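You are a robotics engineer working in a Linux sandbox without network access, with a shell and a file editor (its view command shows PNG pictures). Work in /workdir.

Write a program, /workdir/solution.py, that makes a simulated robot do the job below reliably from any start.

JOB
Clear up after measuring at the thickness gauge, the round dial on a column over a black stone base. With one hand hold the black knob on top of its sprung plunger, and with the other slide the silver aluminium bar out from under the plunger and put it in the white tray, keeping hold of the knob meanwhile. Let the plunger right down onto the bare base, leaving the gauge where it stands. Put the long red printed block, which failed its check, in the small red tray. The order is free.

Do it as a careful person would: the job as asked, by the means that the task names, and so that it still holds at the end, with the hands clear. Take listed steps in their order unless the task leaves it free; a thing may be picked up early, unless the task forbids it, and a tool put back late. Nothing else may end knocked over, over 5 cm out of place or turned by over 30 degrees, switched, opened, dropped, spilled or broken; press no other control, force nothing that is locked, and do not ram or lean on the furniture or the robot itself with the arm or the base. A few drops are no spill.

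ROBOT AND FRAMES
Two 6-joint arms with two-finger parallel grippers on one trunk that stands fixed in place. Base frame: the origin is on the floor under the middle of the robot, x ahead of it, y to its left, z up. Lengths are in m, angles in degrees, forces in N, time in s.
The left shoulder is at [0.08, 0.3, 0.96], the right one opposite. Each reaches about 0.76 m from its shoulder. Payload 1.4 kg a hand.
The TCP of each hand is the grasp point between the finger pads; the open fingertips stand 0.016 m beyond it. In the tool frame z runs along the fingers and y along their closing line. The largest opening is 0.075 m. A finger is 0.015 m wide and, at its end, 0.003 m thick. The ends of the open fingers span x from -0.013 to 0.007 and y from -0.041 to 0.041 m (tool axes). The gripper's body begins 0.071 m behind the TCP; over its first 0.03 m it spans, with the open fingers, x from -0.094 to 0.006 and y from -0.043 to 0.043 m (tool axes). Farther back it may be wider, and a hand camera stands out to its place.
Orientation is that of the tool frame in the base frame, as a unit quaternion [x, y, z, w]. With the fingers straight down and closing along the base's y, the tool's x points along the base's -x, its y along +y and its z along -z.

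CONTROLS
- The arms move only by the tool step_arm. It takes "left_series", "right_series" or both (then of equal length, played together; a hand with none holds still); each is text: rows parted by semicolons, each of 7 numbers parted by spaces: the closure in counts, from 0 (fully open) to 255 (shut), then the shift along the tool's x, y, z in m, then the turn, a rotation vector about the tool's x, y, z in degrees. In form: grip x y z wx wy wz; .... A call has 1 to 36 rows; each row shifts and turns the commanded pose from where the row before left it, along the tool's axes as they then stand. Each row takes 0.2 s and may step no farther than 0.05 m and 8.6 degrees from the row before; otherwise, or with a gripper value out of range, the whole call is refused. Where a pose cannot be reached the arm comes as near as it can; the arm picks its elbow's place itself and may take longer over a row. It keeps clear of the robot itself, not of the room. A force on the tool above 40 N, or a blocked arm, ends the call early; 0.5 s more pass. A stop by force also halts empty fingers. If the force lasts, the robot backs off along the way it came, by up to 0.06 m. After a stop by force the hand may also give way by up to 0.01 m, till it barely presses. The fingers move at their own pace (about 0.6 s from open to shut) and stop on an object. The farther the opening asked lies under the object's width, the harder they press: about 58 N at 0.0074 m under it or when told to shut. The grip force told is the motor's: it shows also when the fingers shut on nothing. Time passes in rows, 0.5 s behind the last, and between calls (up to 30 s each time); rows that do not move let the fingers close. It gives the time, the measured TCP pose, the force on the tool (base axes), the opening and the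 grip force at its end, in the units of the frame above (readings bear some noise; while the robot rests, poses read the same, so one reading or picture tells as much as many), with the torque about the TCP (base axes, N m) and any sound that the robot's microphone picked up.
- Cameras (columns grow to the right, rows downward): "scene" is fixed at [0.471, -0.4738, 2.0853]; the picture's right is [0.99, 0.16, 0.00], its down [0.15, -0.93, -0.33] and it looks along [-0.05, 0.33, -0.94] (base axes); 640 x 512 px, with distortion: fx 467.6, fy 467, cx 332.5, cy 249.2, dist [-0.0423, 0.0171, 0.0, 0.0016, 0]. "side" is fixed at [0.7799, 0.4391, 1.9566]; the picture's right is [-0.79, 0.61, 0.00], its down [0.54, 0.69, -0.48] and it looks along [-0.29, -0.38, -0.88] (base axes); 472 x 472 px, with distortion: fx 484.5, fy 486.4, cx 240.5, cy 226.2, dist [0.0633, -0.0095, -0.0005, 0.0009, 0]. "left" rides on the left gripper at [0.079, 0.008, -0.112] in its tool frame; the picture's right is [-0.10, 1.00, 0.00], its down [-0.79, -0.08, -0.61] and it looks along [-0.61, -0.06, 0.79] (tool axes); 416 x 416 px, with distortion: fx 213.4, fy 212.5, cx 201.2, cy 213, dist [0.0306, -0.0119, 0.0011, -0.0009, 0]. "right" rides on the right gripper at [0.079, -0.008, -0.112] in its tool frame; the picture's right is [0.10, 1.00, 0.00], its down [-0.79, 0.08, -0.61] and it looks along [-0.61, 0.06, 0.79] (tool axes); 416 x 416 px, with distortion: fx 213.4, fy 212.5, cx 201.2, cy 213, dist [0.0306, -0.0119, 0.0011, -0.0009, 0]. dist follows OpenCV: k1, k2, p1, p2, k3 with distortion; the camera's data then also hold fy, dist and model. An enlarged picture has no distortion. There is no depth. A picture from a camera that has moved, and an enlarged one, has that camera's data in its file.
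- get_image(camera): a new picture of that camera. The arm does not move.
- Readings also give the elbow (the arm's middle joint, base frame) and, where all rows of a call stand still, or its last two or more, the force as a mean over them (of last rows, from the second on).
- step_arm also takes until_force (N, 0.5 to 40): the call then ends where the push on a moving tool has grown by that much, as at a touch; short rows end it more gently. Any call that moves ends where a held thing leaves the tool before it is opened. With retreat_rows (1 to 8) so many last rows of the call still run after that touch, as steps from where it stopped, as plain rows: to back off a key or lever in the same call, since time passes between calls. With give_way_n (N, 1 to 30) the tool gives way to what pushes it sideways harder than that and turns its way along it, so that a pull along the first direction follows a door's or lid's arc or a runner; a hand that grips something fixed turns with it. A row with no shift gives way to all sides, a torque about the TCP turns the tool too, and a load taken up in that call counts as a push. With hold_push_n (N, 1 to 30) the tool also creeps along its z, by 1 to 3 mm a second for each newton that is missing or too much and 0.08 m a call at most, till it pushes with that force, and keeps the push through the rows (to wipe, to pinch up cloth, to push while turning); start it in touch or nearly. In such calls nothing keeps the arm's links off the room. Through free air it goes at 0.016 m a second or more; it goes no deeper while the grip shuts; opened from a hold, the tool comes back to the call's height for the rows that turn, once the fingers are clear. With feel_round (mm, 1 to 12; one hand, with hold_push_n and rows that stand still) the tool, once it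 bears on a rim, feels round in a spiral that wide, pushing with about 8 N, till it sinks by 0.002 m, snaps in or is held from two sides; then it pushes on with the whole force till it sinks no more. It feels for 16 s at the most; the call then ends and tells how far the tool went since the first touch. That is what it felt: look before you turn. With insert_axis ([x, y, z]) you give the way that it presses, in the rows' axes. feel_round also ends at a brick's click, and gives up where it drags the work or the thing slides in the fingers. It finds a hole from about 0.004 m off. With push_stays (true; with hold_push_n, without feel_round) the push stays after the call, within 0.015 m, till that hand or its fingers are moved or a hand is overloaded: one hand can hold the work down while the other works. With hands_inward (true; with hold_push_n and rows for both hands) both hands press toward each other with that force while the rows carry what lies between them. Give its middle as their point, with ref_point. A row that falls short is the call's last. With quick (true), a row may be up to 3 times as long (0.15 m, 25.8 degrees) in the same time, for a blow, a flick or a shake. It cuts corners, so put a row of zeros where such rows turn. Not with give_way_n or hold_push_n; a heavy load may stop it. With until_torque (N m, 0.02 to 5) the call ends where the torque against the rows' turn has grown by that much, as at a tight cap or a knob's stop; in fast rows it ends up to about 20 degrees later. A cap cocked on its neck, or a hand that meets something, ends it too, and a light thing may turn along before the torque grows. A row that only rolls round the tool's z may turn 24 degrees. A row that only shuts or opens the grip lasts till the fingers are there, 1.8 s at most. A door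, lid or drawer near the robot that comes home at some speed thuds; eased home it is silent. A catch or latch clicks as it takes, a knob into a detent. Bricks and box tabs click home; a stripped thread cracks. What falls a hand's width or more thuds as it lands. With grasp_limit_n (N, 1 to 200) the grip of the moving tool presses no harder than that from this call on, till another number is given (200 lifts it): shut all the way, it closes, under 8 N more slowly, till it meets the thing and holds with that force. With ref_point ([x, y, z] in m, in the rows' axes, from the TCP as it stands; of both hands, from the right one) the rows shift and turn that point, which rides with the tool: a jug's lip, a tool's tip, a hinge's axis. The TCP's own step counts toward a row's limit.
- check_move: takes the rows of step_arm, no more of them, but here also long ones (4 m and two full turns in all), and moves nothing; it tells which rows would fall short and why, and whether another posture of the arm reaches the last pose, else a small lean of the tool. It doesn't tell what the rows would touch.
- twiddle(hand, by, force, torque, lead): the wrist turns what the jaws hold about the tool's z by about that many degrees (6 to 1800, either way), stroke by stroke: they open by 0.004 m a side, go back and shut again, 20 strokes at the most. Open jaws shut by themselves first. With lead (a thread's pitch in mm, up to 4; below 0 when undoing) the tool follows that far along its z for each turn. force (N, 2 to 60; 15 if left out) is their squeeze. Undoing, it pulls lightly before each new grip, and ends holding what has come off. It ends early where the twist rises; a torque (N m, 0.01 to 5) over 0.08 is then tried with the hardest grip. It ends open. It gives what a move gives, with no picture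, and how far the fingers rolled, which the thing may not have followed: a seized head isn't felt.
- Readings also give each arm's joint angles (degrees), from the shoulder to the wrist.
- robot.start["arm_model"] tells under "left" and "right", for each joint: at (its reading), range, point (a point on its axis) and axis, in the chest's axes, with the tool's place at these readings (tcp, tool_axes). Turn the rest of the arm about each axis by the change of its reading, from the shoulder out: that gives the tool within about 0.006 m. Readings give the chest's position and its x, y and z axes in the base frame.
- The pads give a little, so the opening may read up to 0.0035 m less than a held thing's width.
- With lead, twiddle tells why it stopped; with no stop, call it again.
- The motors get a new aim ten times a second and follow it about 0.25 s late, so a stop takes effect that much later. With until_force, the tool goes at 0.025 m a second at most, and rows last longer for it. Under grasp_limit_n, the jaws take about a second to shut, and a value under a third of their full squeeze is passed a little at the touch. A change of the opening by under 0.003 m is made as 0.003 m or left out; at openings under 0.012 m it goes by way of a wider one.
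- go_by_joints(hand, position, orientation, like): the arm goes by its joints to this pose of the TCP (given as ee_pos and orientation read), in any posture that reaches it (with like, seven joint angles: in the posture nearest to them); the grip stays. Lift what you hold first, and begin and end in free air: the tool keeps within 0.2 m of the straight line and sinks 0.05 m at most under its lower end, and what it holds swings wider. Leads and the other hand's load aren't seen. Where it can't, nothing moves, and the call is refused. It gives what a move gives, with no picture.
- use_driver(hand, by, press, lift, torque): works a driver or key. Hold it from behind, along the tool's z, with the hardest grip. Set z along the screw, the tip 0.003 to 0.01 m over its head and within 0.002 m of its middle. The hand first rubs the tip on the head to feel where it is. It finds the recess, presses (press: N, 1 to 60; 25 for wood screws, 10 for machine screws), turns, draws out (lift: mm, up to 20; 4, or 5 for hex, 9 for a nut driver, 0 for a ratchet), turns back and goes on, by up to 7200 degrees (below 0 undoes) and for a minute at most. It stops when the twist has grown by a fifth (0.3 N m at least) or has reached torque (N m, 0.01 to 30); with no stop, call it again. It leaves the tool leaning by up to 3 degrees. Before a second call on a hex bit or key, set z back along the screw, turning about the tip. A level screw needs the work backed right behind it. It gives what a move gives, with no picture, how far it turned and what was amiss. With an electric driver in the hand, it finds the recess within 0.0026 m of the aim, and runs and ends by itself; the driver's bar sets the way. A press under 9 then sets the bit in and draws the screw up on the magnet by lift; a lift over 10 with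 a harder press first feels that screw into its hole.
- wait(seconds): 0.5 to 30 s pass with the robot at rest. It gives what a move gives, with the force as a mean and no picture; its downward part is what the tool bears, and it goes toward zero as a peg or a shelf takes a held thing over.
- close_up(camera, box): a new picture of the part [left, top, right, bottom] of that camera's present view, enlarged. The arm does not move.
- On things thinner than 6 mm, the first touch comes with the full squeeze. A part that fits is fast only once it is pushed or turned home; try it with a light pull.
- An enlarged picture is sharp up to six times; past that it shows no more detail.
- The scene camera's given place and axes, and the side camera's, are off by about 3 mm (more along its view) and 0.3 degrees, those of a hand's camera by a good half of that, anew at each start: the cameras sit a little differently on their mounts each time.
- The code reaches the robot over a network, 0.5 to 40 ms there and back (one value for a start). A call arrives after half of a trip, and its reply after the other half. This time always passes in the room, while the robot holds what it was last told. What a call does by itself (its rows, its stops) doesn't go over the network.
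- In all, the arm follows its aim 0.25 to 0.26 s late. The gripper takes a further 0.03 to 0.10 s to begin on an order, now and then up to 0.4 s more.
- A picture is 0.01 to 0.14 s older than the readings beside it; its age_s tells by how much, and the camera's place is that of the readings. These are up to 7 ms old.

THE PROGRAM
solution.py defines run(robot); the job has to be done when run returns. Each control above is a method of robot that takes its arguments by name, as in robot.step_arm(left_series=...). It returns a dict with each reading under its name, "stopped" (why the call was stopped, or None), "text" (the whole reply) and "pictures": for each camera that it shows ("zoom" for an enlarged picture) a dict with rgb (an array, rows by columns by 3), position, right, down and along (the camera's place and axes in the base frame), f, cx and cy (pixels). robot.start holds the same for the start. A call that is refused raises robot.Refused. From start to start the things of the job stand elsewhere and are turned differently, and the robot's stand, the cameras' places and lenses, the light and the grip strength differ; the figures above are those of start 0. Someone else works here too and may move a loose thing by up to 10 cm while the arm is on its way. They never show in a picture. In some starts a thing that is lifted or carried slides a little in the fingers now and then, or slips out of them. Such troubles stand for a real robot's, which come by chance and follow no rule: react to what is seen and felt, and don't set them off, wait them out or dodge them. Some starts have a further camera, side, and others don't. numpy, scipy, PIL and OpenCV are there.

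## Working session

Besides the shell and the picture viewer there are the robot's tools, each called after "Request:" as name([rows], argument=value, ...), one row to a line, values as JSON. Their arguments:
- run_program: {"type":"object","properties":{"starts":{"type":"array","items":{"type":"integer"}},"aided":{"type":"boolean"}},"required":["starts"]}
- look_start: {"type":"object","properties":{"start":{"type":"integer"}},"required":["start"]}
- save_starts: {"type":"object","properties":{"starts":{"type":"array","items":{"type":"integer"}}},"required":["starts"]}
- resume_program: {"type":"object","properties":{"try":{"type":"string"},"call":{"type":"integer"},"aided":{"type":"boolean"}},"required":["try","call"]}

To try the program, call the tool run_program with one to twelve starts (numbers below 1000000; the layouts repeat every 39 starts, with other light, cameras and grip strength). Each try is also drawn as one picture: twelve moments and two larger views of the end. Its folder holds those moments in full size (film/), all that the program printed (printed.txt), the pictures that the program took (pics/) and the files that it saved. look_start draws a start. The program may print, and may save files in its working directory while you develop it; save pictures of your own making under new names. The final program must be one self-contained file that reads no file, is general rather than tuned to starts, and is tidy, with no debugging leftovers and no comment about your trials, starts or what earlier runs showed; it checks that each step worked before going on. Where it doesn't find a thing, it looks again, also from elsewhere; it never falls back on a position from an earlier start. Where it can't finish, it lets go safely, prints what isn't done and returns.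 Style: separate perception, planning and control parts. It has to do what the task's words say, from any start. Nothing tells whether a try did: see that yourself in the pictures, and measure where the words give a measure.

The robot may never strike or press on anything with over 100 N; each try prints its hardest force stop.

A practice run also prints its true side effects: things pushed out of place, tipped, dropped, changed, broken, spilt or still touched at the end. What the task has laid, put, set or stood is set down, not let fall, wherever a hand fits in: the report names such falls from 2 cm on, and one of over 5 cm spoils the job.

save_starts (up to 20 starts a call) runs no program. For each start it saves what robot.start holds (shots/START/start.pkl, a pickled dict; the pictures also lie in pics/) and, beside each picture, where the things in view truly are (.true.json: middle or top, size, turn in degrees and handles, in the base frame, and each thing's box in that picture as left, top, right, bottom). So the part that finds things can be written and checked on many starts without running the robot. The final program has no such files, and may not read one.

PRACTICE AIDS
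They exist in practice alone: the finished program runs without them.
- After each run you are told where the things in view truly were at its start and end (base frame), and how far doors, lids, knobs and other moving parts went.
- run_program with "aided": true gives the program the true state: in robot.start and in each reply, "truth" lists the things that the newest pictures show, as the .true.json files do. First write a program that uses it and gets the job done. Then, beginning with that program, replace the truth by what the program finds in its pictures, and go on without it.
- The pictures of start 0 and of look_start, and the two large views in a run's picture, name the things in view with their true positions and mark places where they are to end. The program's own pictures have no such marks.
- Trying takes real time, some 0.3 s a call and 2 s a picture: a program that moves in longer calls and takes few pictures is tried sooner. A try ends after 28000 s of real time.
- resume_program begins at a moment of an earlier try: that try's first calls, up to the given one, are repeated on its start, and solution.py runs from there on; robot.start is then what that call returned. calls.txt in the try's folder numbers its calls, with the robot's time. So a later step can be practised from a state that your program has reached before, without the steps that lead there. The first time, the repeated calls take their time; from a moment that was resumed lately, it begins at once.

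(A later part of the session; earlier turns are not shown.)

View /tmp/s851.jpg

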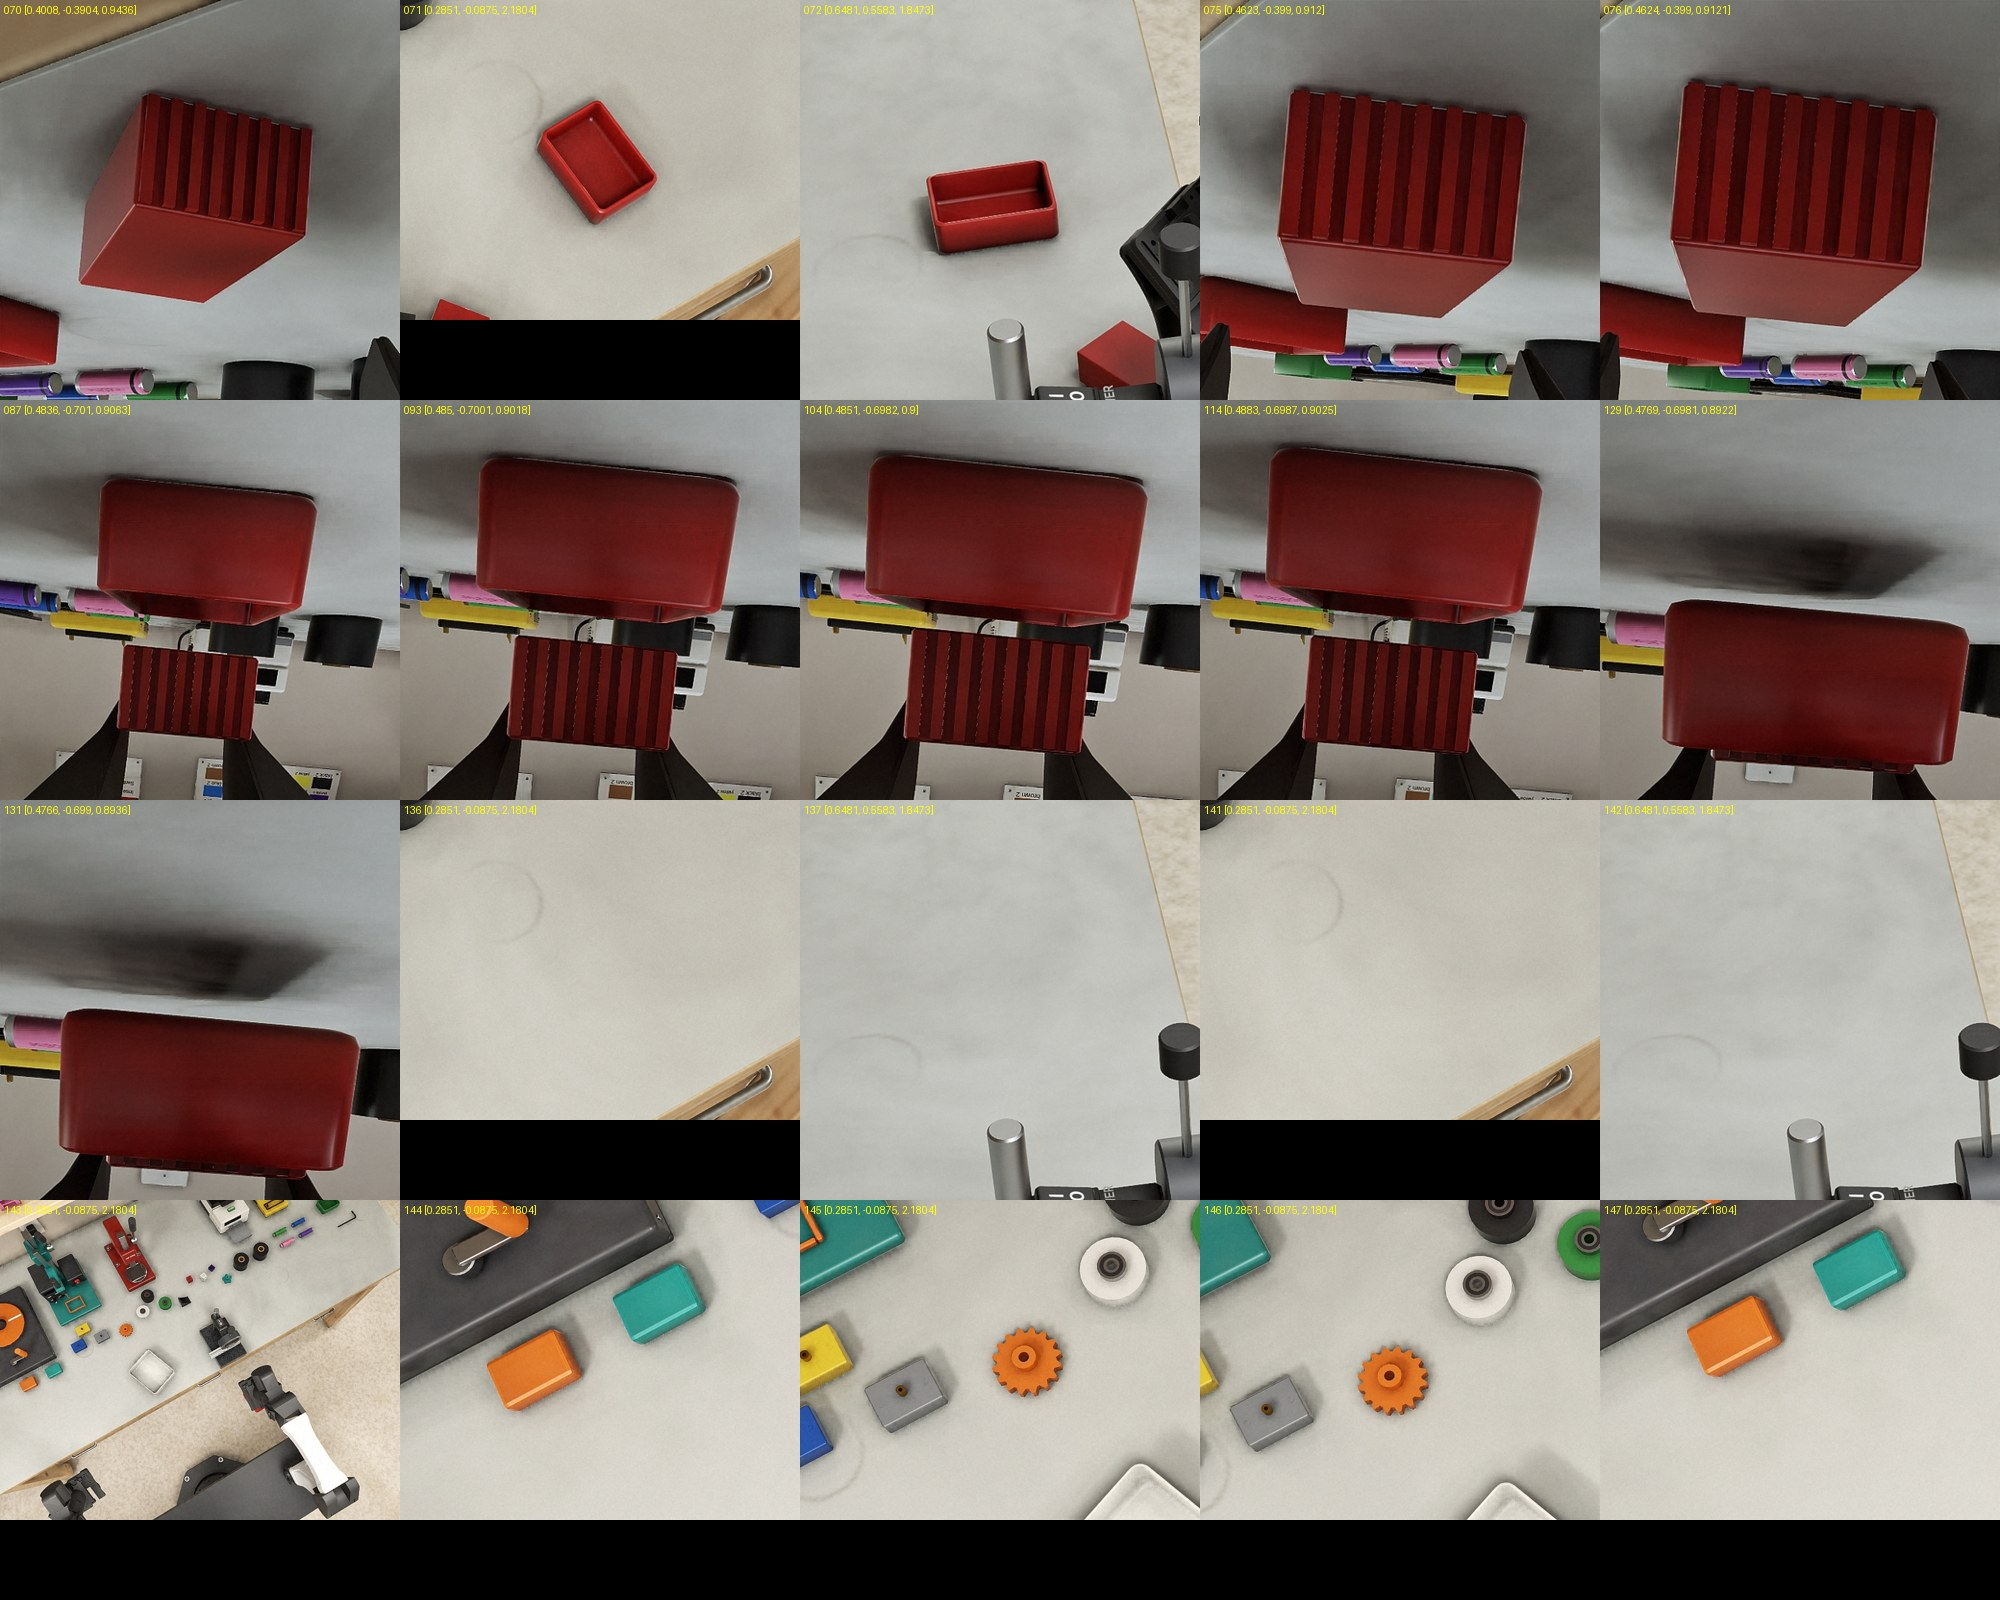

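```bash
cd /workdir/dev; cat src/45_plans.py
```

```text
# ======================================================================================
# Planning: where to look from, how to take hold and how to set down
# ======================================================================================

HOVER = 0.009                      # of fingers or load over what they are about to go down beside
GRIP_DEPTH = 0.013                 # of the fingertips under a thing's top
KNOB_LIFT, TRAY_LIFT = 0.012, 0.022
KNOB_REACH = 0.0205                # farthest that the knob's middle may lie beyond the TCP and still be held
HANDY, AWKWARD = 6.4, 8            # costs up to which a way of laying a thing down is planned, and kept
LET_GO, EASE_OFF = 0.005, 0.003    # how much wider than a thing the fingers open in a tray, and in a snug one
SNUG = 0.004                       # play under which a thing goes into a tray nose first
PAD_SPAN = 0.027                   # length over which a slanting finger lies against a thing
PIVOT = 0.075                      # from the pads to the point about which the bar turns when they push its end aside
WALL_GAP = 0.028                   # opening of the fingers that go down round a wall
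SKEWS = (0, -10, 10, -20, 20, -30, 30)         # by which the fingers may meet a thing and turn it
COMFORT = np.array([6, 6, 14, 6, 6, 6])        # degrees of room at which a joint costs 1

# tool: the tool's pose in the thing's frame.
Grasp = collections.namedtuple("Grasp", "tool width opening")
# entry, release: the load's poses in the tray's frame as it passes the rim and as it is let go.
# tolerance: what the hand may miss them by, along its heading and across it.
Berth = collections.namedtuple("Berth", "entry release tolerance snug")


def strain(q):
    """Cost of a posture; it grows toward the ends of the joints' ranges."""
    if joint_room(q) < 2.5:
        return np.inf
    return ((COMFORT / (q - JOINT_LOW)) ** 2 + (COMFORT.min() / (JOINT_HIGH - q)) ** 2).sum()


def strain_over(arm, T, shift):
    """The greatest strain on motors or links in a pose and in that pose shifted."""
    return max(strain(model.joints(place)) for model in (arm, Arm(arm.side)) for place in (T, shifted(T, shift)))


def crowding(gap, least=0.002):
    return (0.004 / gap) ** 2 if gap > least else np.inf


def cheapest(options, extra, floor=0.0):
    """The best of (cost, option) pairs and its whole cost; extra(option) is the part of the
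    cost that is slow to work out, and seldom under the floor."""
    best, least = None, np.inf
    for cost, option in sorted(options, key=lambda pair: pair[0]):
        if cost + floor >= least:
            break
        cost += extra(option)
        if cost < least:
            best, least = option, cost
    return best, least


def pinch(rotation, place, tips):
    """The tool with its pads over a place and its lowest fingertip at the given height."""
    lowest = (finger_points(FINGER[:2], 0, 1) @ rotation[2]).min()
    return pose(rotation, (*(place - rotation[:2] @ PAD), tips - lowest))


def viewpoint(arm, point, heading, pitch, space):
    """A posture with the fingers pointing at a point from a safe distance, about as given."""
    straight = (arm.heading_to(point) - heading + 180) % 360 - 180
    options = []
    distances = (0.08, 0.1, 0.13, 0.16, 0.2)
    for back, share, steepness in itertools.product(distances, np.linspace(0, 1, 6), (0, -10, 10, -20)):
        rotation = tool_rotation(heading + share * straight, pitch + share * (50 - pitch) + steepness)
        T = pose(rotation, point - back * rotation[:, 2])
        options.append((strain_over(arm, T, 0.01 * Z) + 20 * back + share + abs(steepness) / 30, arm.joints(T)))
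    hand = hand_spheres(OPEN)
    return cheapest(options, lambda q: crowding(space.clearance(arm, q, hand), 0.035))[0]


def lookouts(arm, space):
    """Postures from which a hand's camera has the bench in view, piece by piece. Until the bench
    is known, the arm stays drawn back."""
    if space.bench is None:
        return [at_rest(swing) for swing in (0, -35, 30)]
    beside = apply(inverse(space.bench), arm.root)[1]
    points = [apply(space.bench, (0.08, beside + arm.mirror * inward, 0.1)) for inward in (0, 0.2, 0.4, -0.2, -0.4)]
    postures = [viewpoint(arm, point, arm.heading_to(point), 75, space) for point in points]
    return [q for q in postures if q is not None]


def gripped(thing, T, grasp):
    """A thing in the tool frame, once the fingers at T have shut on it and squared it up."""
    load = inverse(T) @ thing.pose
    across = load[:3, np.abs(load[1, :2]).argmax()]
    squaring = Rotation.align_vectors([Y], [across * np.sign(across[1])])[0].as_rotvec()
    load = swivel(PAD, 1, np.degrees(squaring)) @ load
    return thing.at(shifted(load, -apply(load @ grasp.tool, PAD)[1] * Y))


def skewed(tool, width, skew, room):
    """A grasp that meets a thing askew by some degrees, with some room beside the fingers."""
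    span = width / np.cos(np.radians(skew)) + PAD_SPAN * abs(np.tan(np.radians(skew)))
    return Grasp(swivel(apply(tool, PAD), skew) @ tool, width, min(span + room, OPEN))


def holds(thing, leaning=False):
    """Tool poses and widths for pinching a lying thing from above, at its middle or toward its
    nearer end. At the farthest reach the fingers take it by the very edge. Of a leaning thing
    they may take the farther end, and less of its height."""
    for heading, pitch in itertools.product((0, 90, 180, 270), range(30, 125, 5)):
        along, across = np.abs(thing.size[:2] @ turn(Z, heading)[:2, :2])
        offsets = [0, 0.27 * along] if along > across and (pitch < 60 or leaning) else [0]
        offsets += [-0.27 * along] if leaning else [along / 2 - 0.007] if pitch < 40 else []
        for offset, depth in itertools.product(offsets, (GRIP_DEPTH, 0.008)[:1 + leaning]) if across < OPEN else ():
            place = -offset * turn(Z, heading)[:2, 0]
            yield pinch(tool_rotation(heading, pitch), place, thing.size[2] - depth), across


def off_centre(thing, tool):
    """Cost of holding a thing away from its middle; it leaps where little of the pads is on it."""
    offset = np.abs(apply(tool, PAD)[:2])
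    return 20 * offset.sum() + 5 * ((thing.size[:2] / 2 - offset).min() < 0.009)


def approach(arm, thing, tool, width, space, skews=SKEWS):
    """The best grasp that leads to a hold, and its cost. That favours a square grasp with room
    beside the fingers, a steep hand and the thing's middle."""
    options = []
    for skew in skews if width < OPEN - 0.02 else (0,):
        for room in (0.026,) if skew else (0.012, 0.026):
            grasp = skewed(tool, width, skew, room)
            options.append((strain_over(arm, thing.pose @ grasp.tool, 0.04 * Z) + (skew / 15) ** 2
                            + 0.008 / (grasp.opening - width), grasp))

    def crowded(grasp):
        stages = [(0, grasp.opening)]
        stages += [] if thing.level else [(0.035, grasp.opening), (0, (grasp.opening + width) / 2), (0, width)]
        return crowding(min(space.clearance(arm, arm.joints(shifted(thing.pose @ grasp.tool, rise * Z)),
                                            hand_spheres(opening, 0.005, 0.004)) for rise, opening in stages))

    best, cost = cheapest(options, crowded)
    return best, cost + ((heading_and_pitch(tool)[1] - 65) / 45) ** 2 + off_centre(thing, tool)


def beds(kind, tray):
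    """The ways in which a thing lies in the middle of a tray with play all round: (yaw, play)."""
    yaws = np.arange(0, 360, 3)
    plays = np.array([(tray.size[:2] / 2 - TRAY_WALL - np.abs(turn(Z, yaw)[:2, :2]) @ kind.size[:2] / 2).min()
                      for yaw in yaws])
    return [(yaw, play) for yaw, play in zip(yaws, plays) if play > 0.62 * plays.max()]


def berths(load, tray):
    """Ways to lower the load, whose pose is that in the tool frame, to the floor of a tray. A snug
    fit is entered nose first and on a slant, so that the nose finds the wall."""
    by_ends = abs(load.pose[1, 0]) > 0.7
    for yaw, play in beds(load, tray):
        if play > SNUG:
            tilts, slant, tolerance = range(-20, 21, 5), 0, (min(play / 3, 0.003),) * 2
        elif by_ends:
            tilts, slant, tolerance = (0,), 0, (0.002, play / 3)
        else:
            tilts, slant, tolerance = (-12, 12), 1, (0.0017, 0.0013)
        for tilt in tilts:
            lying = load.at(pose(turn(Z, yaw) @ turn(Y, tilt)))
            nose = slant * np.sign(tilt) * turn(Z, yaw)[:, 0]
            centred = shifted(lying.pose, (*-lying.middle[:2], -lying.corners()[:, 2].min()))
            yield Berth(shifted(centred, tray.size[2] * Z - 0.0025 * nose),
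                        shifted(centred, TRAY_FLOOR * Z + 0.007 * nose), tolerance, play <= SNUG)


def placement(arm, load, width, tray, space, near=None):
    """The best berth in which the load is let go as low as the fingers can follow, and its cost."""
    to_tool, options = inverse(load.pose), []
    for berth in berths(load, tray):
        T = tray.pose @ berth.release @ to_tool
        way_in = difference(T, tray.pose @ berth.entry @ to_tool)[0] + 2 * HOVER * Z
        fall = load.at(berth.release).middle[2] - TRAY_FLOOR - load.size[2] / 2
        cost = (strain_over(arm, T, way_in) + fall / 0.008 + (0.0008 / min(berth.tolerance)) ** 2
                + (min(heading_and_pitch(T)[1] - 55, 0) / 30) ** 2)
        options.append((cost + (0 if near is None else apart(T, near)[1] / 15), berth))
    hand = hand_spheres(width + LET_GO, 0.003, 0.005)

    def rise(berth):
        spheres = carried(tray.pose @ berth.release @ to_tool, hand)
        return next((height for height in np.arange(0, 0.017, 0.001)
                     if space.gaps(spheres + (0, 0, height, 0)).min() > 0.0025), np.inf)

    def extra(berth):
        if space.link_gap(arm.link_spheres(arm.joints(tray.pose @ berth.release @ to_tool))) < 0.005:
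            return np.inf
        height = rise(berth)
        tail = load.at(berth.release).corners()[:, 2].max() - load.size[2] + height
        return height / 0.008 + (max(tail - tray.size[2] + 0.002, 0) / 0.002 if berth.snug else 0)

    best, cost = cheapest(options, extra)
    return best and best._replace(release=shifted(best.release, rise(best) * Z)), cost


def free_spots(thing, space, origin):
    """Poses on the bench near the origin that keep a thing apart from all others."""
    beside = apply(inverse(space.bench), origin)[1]
    for x, y in itertools.product((0.06, 0.09, 0.13), beside + np.linspace(-0.25, 0.25, 11)):
        spot = space.bench @ pose(place=(x, y, 0))
        if all(other.distance(spot[None, :3, 3])[0] > thing.size[0] / 2 + 0.02 for other in space.things):
            yield from (spot @ pose(turn(Z, yaw)) for yaw in range(0, 360, 15))


def stopover(arm, load, tray, space, origin):
    """The tool's pose for setting its load down on the bench, near the origin, and its cost. If
    there is a tray, the load has to lie so that it can be taken anew in a way that serves for that."""
    suited = [(tool, width) for tool, width in (holds(load) if tray else ())
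              if placement(arm, load.at(inverse(tool)), width, tray, space)[1] < HANDY]
    if tray and not suited:
        return None, np.inf
    hand = hand_spheres(OPEN, padding=0.004)
    leanings = {tilt: load.at(pose()).tipped(Y, tilt).pose @ inverse(load.pose) for tilt in (0, -8, 8, -16, 16)}
    options = [(strain_over(arm, spot @ tool, 0.03 * Z) + 4 * np.linalg.norm(spot[:2, 3] - origin[:2]) + abs(tilt) / 4,
                (spot, spot @ tool)) for spot in free_spots(load, space, origin) for tilt, tool in leanings.items()]

    def extra(option):
        spot, T = option
        if space.clearance(arm, arm.joints(T), hand) < 0.003:
            return np.inf
        return min((approach(arm, load.at(spot), *hold, space, (0,))[1] for hold in suited), default=0)

    best, cost = cheapest(options, extra, 2.5)
    return best and best[1], cost


def grasps(arm, thing, space):
    """All ways of taking a lying thing: their cost, the grasp, and the thing in the tool frame."""
    for tool, width in holds(thing, not thing.level):
        grasp, cost = approach(arm, thing, tool, width, space)
        if grasp:
            yield cost, grasp, thing.at(inverse(tool))


def choose_grasp(arm, thing, tray, space, near=None):
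    """The best grasp that also serves to lay the thing in the tray; failing that, the best one
    that serves for a stopover; or None."""
    options = [(cost + (0 if near is None else apart(thing.pose @ grasp.tool, near)[1] / 15), (grasp, load))
               for cost, grasp, load in grasps(arm, thing, space)]

    def direct(option):
        cost = placement(arm, option[1], option[0].width, tray, space)[1]
        return cost if cost < HANDY else np.inf

    best, least = cheapest(options, direct)
    for cost, (grasp, load) in sorted(options, key=lambda pair: pair[0])[:3]:
        if least > cost + AWKWARD and stopover(arm, load, tray, space, thing.middle)[1] < np.inf:
            return grasp
    return best and best[0]


def knob_pose(arm, plunger, rotation):
    """The pose of the tool, turned as given, for holding the knob, and its cost. It stays as far
    short of the knob as the arm needs for working the plunger; at worst the links are stretched out."""
    knob = apply(plunger.pose, KNOB_HEIGHT * Z)
    options = [(short / 0.004 + (short / 0.008) ** 4, pose(rotation, knob - rotation @ (PAD / 2 + short * Z)))
               for short in np.arange(0, KNOB_REACH + 0.01, 0.001)]

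    def effort(T):
        places = [shifted(T, rise * Z) for rise in (-BAR.size[2], 0, KNOB_LIFT)]
        motors, links = (max(strain(model.joints(place)) for place in places) for model in (arm, Arm(arm.side)))
        return max(motors, min(links, AWKWARD))

    return cheapest(options, effort)


def knob_grasp(arm, plunger, space):
    """The best pose of the tool for holding the knob, and its cost. At the farthest reach the
    hand points upward and takes the knob with the fingertips."""
    options, hand = [], hand_spheres(OPEN)
    for swing, pitch in [*itertools.product((0, -15, 15, -30, 30), (15, 5, 25, -5)), (0, -21)]:
        T, cost = knob_pose(arm, plunger, tool_rotation(arm.heading_to(plunger.middle) + swing, pitch))
        options.append((cost + abs(swing) / 60 + abs(pitch - 15) / 60, T))
    return cheapest(options, lambda T: crowding(space.clearance(arm, arm.joints(T), hand) / 4))


def last_rest(bar, gauge, way):
    """The shift that draws the bar this way as far as the gauge's base still bears it, or None
    if it is about there."""
    bounds = gauge.size[:2] / 2 - 0.012
    wanted = apply(inverse(gauge.pose), bar.middle + 0.1 * way)
    shift = apply(gauge.pose, (*np.clip(wanted[:2], -bounds, bounds), wanted[2])) - bar.middle
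    return shift if np.linalg.norm(shift) > 0.012 else None


def way_off(arm, T, bar, plunger, space):
    """The shifts that draw the held bar clear of the plunger, and then away. They lead back along
    the hand's heading, or as far aside as there is room for where that keeps the bar over the bench."""
    options, hand = [], hand_spheres(bar.size[1])
    for angle in range(-60, 61, 10):
        way = turn(Z, angle) @ np.cross(Z, T[:3, 1])
        length = max(((plunger.middle - bar.corners()) @ way).max(), 0) + 0.016
        shifts = np.array([length * way + 0.004 * Z, 0.024 * way + 0.012 * Z])
        from_edge = apply(inverse(space.bench), bar.middle + shifts.sum(0))[0]
        options.append((abs(angle) / 25 + max(0.035 - from_edge, 0) / 0.01, shifts))

    def extra(shifts):
        stops = [arm.joints(shifted(T, shift)) for shift in (shifts[0] / 2, shifts[0], shifts.sum(0))]
        return max(strain(q) / 4 + crowding(space.clearance(arm, q, hand)) for q in stops)

    best, _ = cheapest(options, extra)
    return options[len(options) // 2][1] if best is None else best


def swept(arm, bar, T):
    """The tool's pose and the bar, once open fingers that meet its end askew have swung aside and
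    turned it into line with them."""
    along = bar.pose[:3, 0] * np.sign(bar.pose[:3, 0] @ T[:3, 2])
    pivot, aside = apply(T, PAD) + PIVOT * along, PIVOT * along @ T[:3, 1]
    if abs(aside) < 0.01:
        return T, bar
    T = swivel(arm.root, np.degrees(aside / np.linalg.norm(pivot - arm.root))) @ T
    return T, bar.at(swivel(pivot, -np.degrees(np.arcsin(along @ T[:3, 1]))) @ bar.pose)


def end_grasp(arm, bar, gauge, space):
    """A grasp of the bar from its nearer end, and its cost. Where the arm cannot line up with the
    bar, it is askew. The grasp that is kept for the tray is as far in as there is room for."""
    end = np.sign((arm.root - bar.middle) @ bar.pose[:3, 0])
    heading = 90 + 90 * end
    swing = np.clip((arm.heading_to(bar.middle) - yaw_of(bar.pose) - heading + 180) % 360 - 180, -42, 42)
    care = 1.0 if (bar.middle - gauge.middle) @ bar.pose[:3, 0] * end > 0.025 else 0.3
    options, insets = [], np.arange(0.012, 0.05, 0.004)
    for pitch, inset, share in itertools.product(range(8, 52, 2), insets, (0, 0.4, 0.7, 0.85, 1)):
        tool = pinch(tool_rotation(heading, pitch), np.array([end * (bar.size[0] / 2 - inset), 0]), 0.005)
        grasp = skewed(tool, bar.size[1], share * swing, 0.02)
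        T = bar.pose @ grasp.tool
        poise = 25 * (0.05 - inset) + min((pitch - 39) ** 2 / 64, abs(pitch - 39) / 8)
        options.append((strain_over(arm, T, 0.05 * np.cross(Z, T[:3, 1])) + 8 * share + care * poise, grasp))

    def extra(grasp):
        T, hand = bar.pose @ grasp.tool, hand_spheres(grasp.opening, 0.005)
        beside = (hand[:, 3] == 0) & (apply(grasp.tool, hand[:, :3])[:, 2] < bar.size[2])
        gaps = [space.gaps(carried(backed(place, way), hand[~beside])).min()
                for place in (T, swept(arm, bar, T)[0]) for way in (0, 0.03, 0.06)]
        return 4 * crowding(min(gaps)) + crowding(space.clearance(arm, arm.joints(T), hand)) / 10

    return cheapest(options, extra)


def extraction(arm, bar, gauge, space):
    """The cost of taking the bar off the gauge, its last grasp, and the bar in the tool frame."""
    total = 0.0
    for _ in range(2):
        grasp, cost = end_grasp(arm, bar, gauge, space)
        if grasp is None:
            return np.inf, None, None
        T, bar = swept(arm, bar, bar.pose @ grasp.tool)
        load, total = gripped(bar, T, grasp), total + cost
        shift = last_rest(load.at(T @ load.pose), gauge, np.cross(Z, T[:3, 1]))
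        if shift is None:
            break
        bar = load.at(shifted(T, shift) @ load.pose)
    return total, grasp, load


# ======================================================================================
# Planning: bringing a tray within reach
# ======================================================================================

def in_place(T, home):
    """Whether a tray has gone so little from its place that it may be left there."""
    distance, angle = apart(T, home)
    return distance < 0.042 and angle < 25


def tray_gaps(tray, space):
    """How far a tray is from the bench's front edge, and from each other thing."""
    points = apply(tray.pose, along_outline(*tray.size[:2] / 2, 0.005, 0.01, 0.01)[:, :3])
    from_edge = apply(inverse(space.bench), points)[:, 0]
    return np.min([from_edge, *(thing.distance(points) for thing in space.things)], axis=1)


def slides_freely(tray, goal, space):
    """Whether a tray stays on the bench and apart from other things on its way to the goal."""
    space = Space([thing for thing in space.things if not is_over(thing, tray)], space.bench)
    least = np.minimum(tray_gaps(tray, space), 0.01) - 0.001
    stops = [tray.at(between(tray.pose, goal, share)) for share in np.linspace(0, 1, 9)]
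    return all((tray_gaps(stop, space) > least).all() for stop in stops)


def needs_lifting(tray, goal, space):
    """Whether a tray has far to go, and something is in its way."""
    return apart(tray.pose, goal)[0] > 0.17 and not slides_freely(tray, goal, space)


def wall_holds(tray, firm):
    """Tool poses for pinching a wall of a tray from above, some way in from its nearer end, with
    their costs. A firm hold is a deep one."""
    bites = [(0.036, 0.012)] + ([] if firm else [(0.024, 0.007), (0.028, 0.007)])
    for heading, side in itertools.product((0, 90, 180, 270), (-1, 1)):
        rotation = turn(Z, heading)[:2, :2]
        along, across = np.abs(tray.size[:2] @ rotation) / 2
        for pitch, (inset, depth) in itertools.product((27, 30, *range(33, 90, 6)), bites):
            place = rotation @ (inset - along, side * (across - TRAY_WALL / 2))
            tool = pinch(tool_rotation(heading, pitch), place, tray.size[2] - depth)
            yield 0.014 / depth + ((pitch - 65) / 45) ** 2, tool


def wall_grasp(arm, tray, goal, space):
    """The best grasp of a wall for moving a tray to the goal, and its cost."""
    options, hand, crowded = [], hand_spheres(WALL_GAP, 0.003, 0.003), space.including(tray)
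    for cost, tool in wall_holds(tray, needs_lifting(tray, goal, space)):
        cost += strain_over(arm, goal @ tool, 0.03 * Z)
        for skew in (0, -15, 15, -30, 30) if cost < np.inf else ():
            first = swivel(apply(tool, PAD), skew) @ tool
            options.append((cost + strain_over(arm, tray.pose @ first, 0.03 * Z) + (skew / 25) ** 2, (first, tool)))

    def extra(option):
        first, last = arm.joints(tray.pose @ option[0]), arm.joints(goal @ option[1])
        return crowding(crowded.clearance(arm, first, hand)) + crowding(space.clearance(arm, last, hand))

    best, cost = cheapest(options, extra)
    return best and Grasp(best[0], TRAY_WALL, WALL_GAP), cost


def near_places(arm, tray, home, space):
    """Poses near its home to which a tray can be slid toward an arm, with their costs."""
    for distance, bearing, spin in itertools.product((0.02, 0.035, 0.08, 0.11, 0.14), (0, -25, 25), range(-44, 45, 11)):
        way = -turn(Z, arm.heading_to(home[:3, 3]) + bearing)[:, 0]
        T = shifted(swivel(home[:3, 3], spin) @ home, distance * way)
        if slides_freely(tray, T, space):
            yield 3 * distance + abs(spin) / 200 + 3 * (not in_place(T, home)), T


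def home_places(arm, tray, home, space):
    """The home of a tray and poses that are well within its place, with their costs."""
    yield 0, home
    for cost, T in near_places(arm, tray.at(home), home, space):
        if in_place(between(home, T, 2), home):
            yield 2 + cost, T


def far_places(arm, tray, home, space):
    """Free poses on the bench, all round an arm, to which a tray can be carried, with their costs."""
    inward = -turn(Z, arm.heading_to(home[:3, 3]))[:, 0]
    for swing, distance in itertools.product(range(-60, 61, 5), np.arange(0.1, 0.31, 0.04)):
        moved = tray.at(swivel(arm.root, swing) @ shifted(home, distance * inward))
        depth = apply(inverse(space.bench), moved.corners())[:, 0].max()
        if tray_gaps(moved, space).min() > 0.03 and depth < WORK_STRIP - 0.02:
            yield 3 * apart(moved.pose, home)[0], moved.pose


def serving(places, arm, tray, home, loads, space):
    """Adds to the cost of each place for a tray that of laying one of the loads, as grasps() gives
    them, in it there. A tray that its load fills has to stay in place: it could not be moved back."""
    snug = beds(loads[0][2], tray)[0][1] < SNUG
    for cost, T in places(arm, tray, home, space):
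        if in_place(T, home) or not snug:
            there = space.including(tray.at(T))
            laying = [(taking, placement(arm, load, grasp.width, tray.at(T), there)[1])
                      for taking, grasp, load in loads]
            yield cost + min((sum(pair) for pair in laying if pair[1] < HANDY), default=np.inf), T
```

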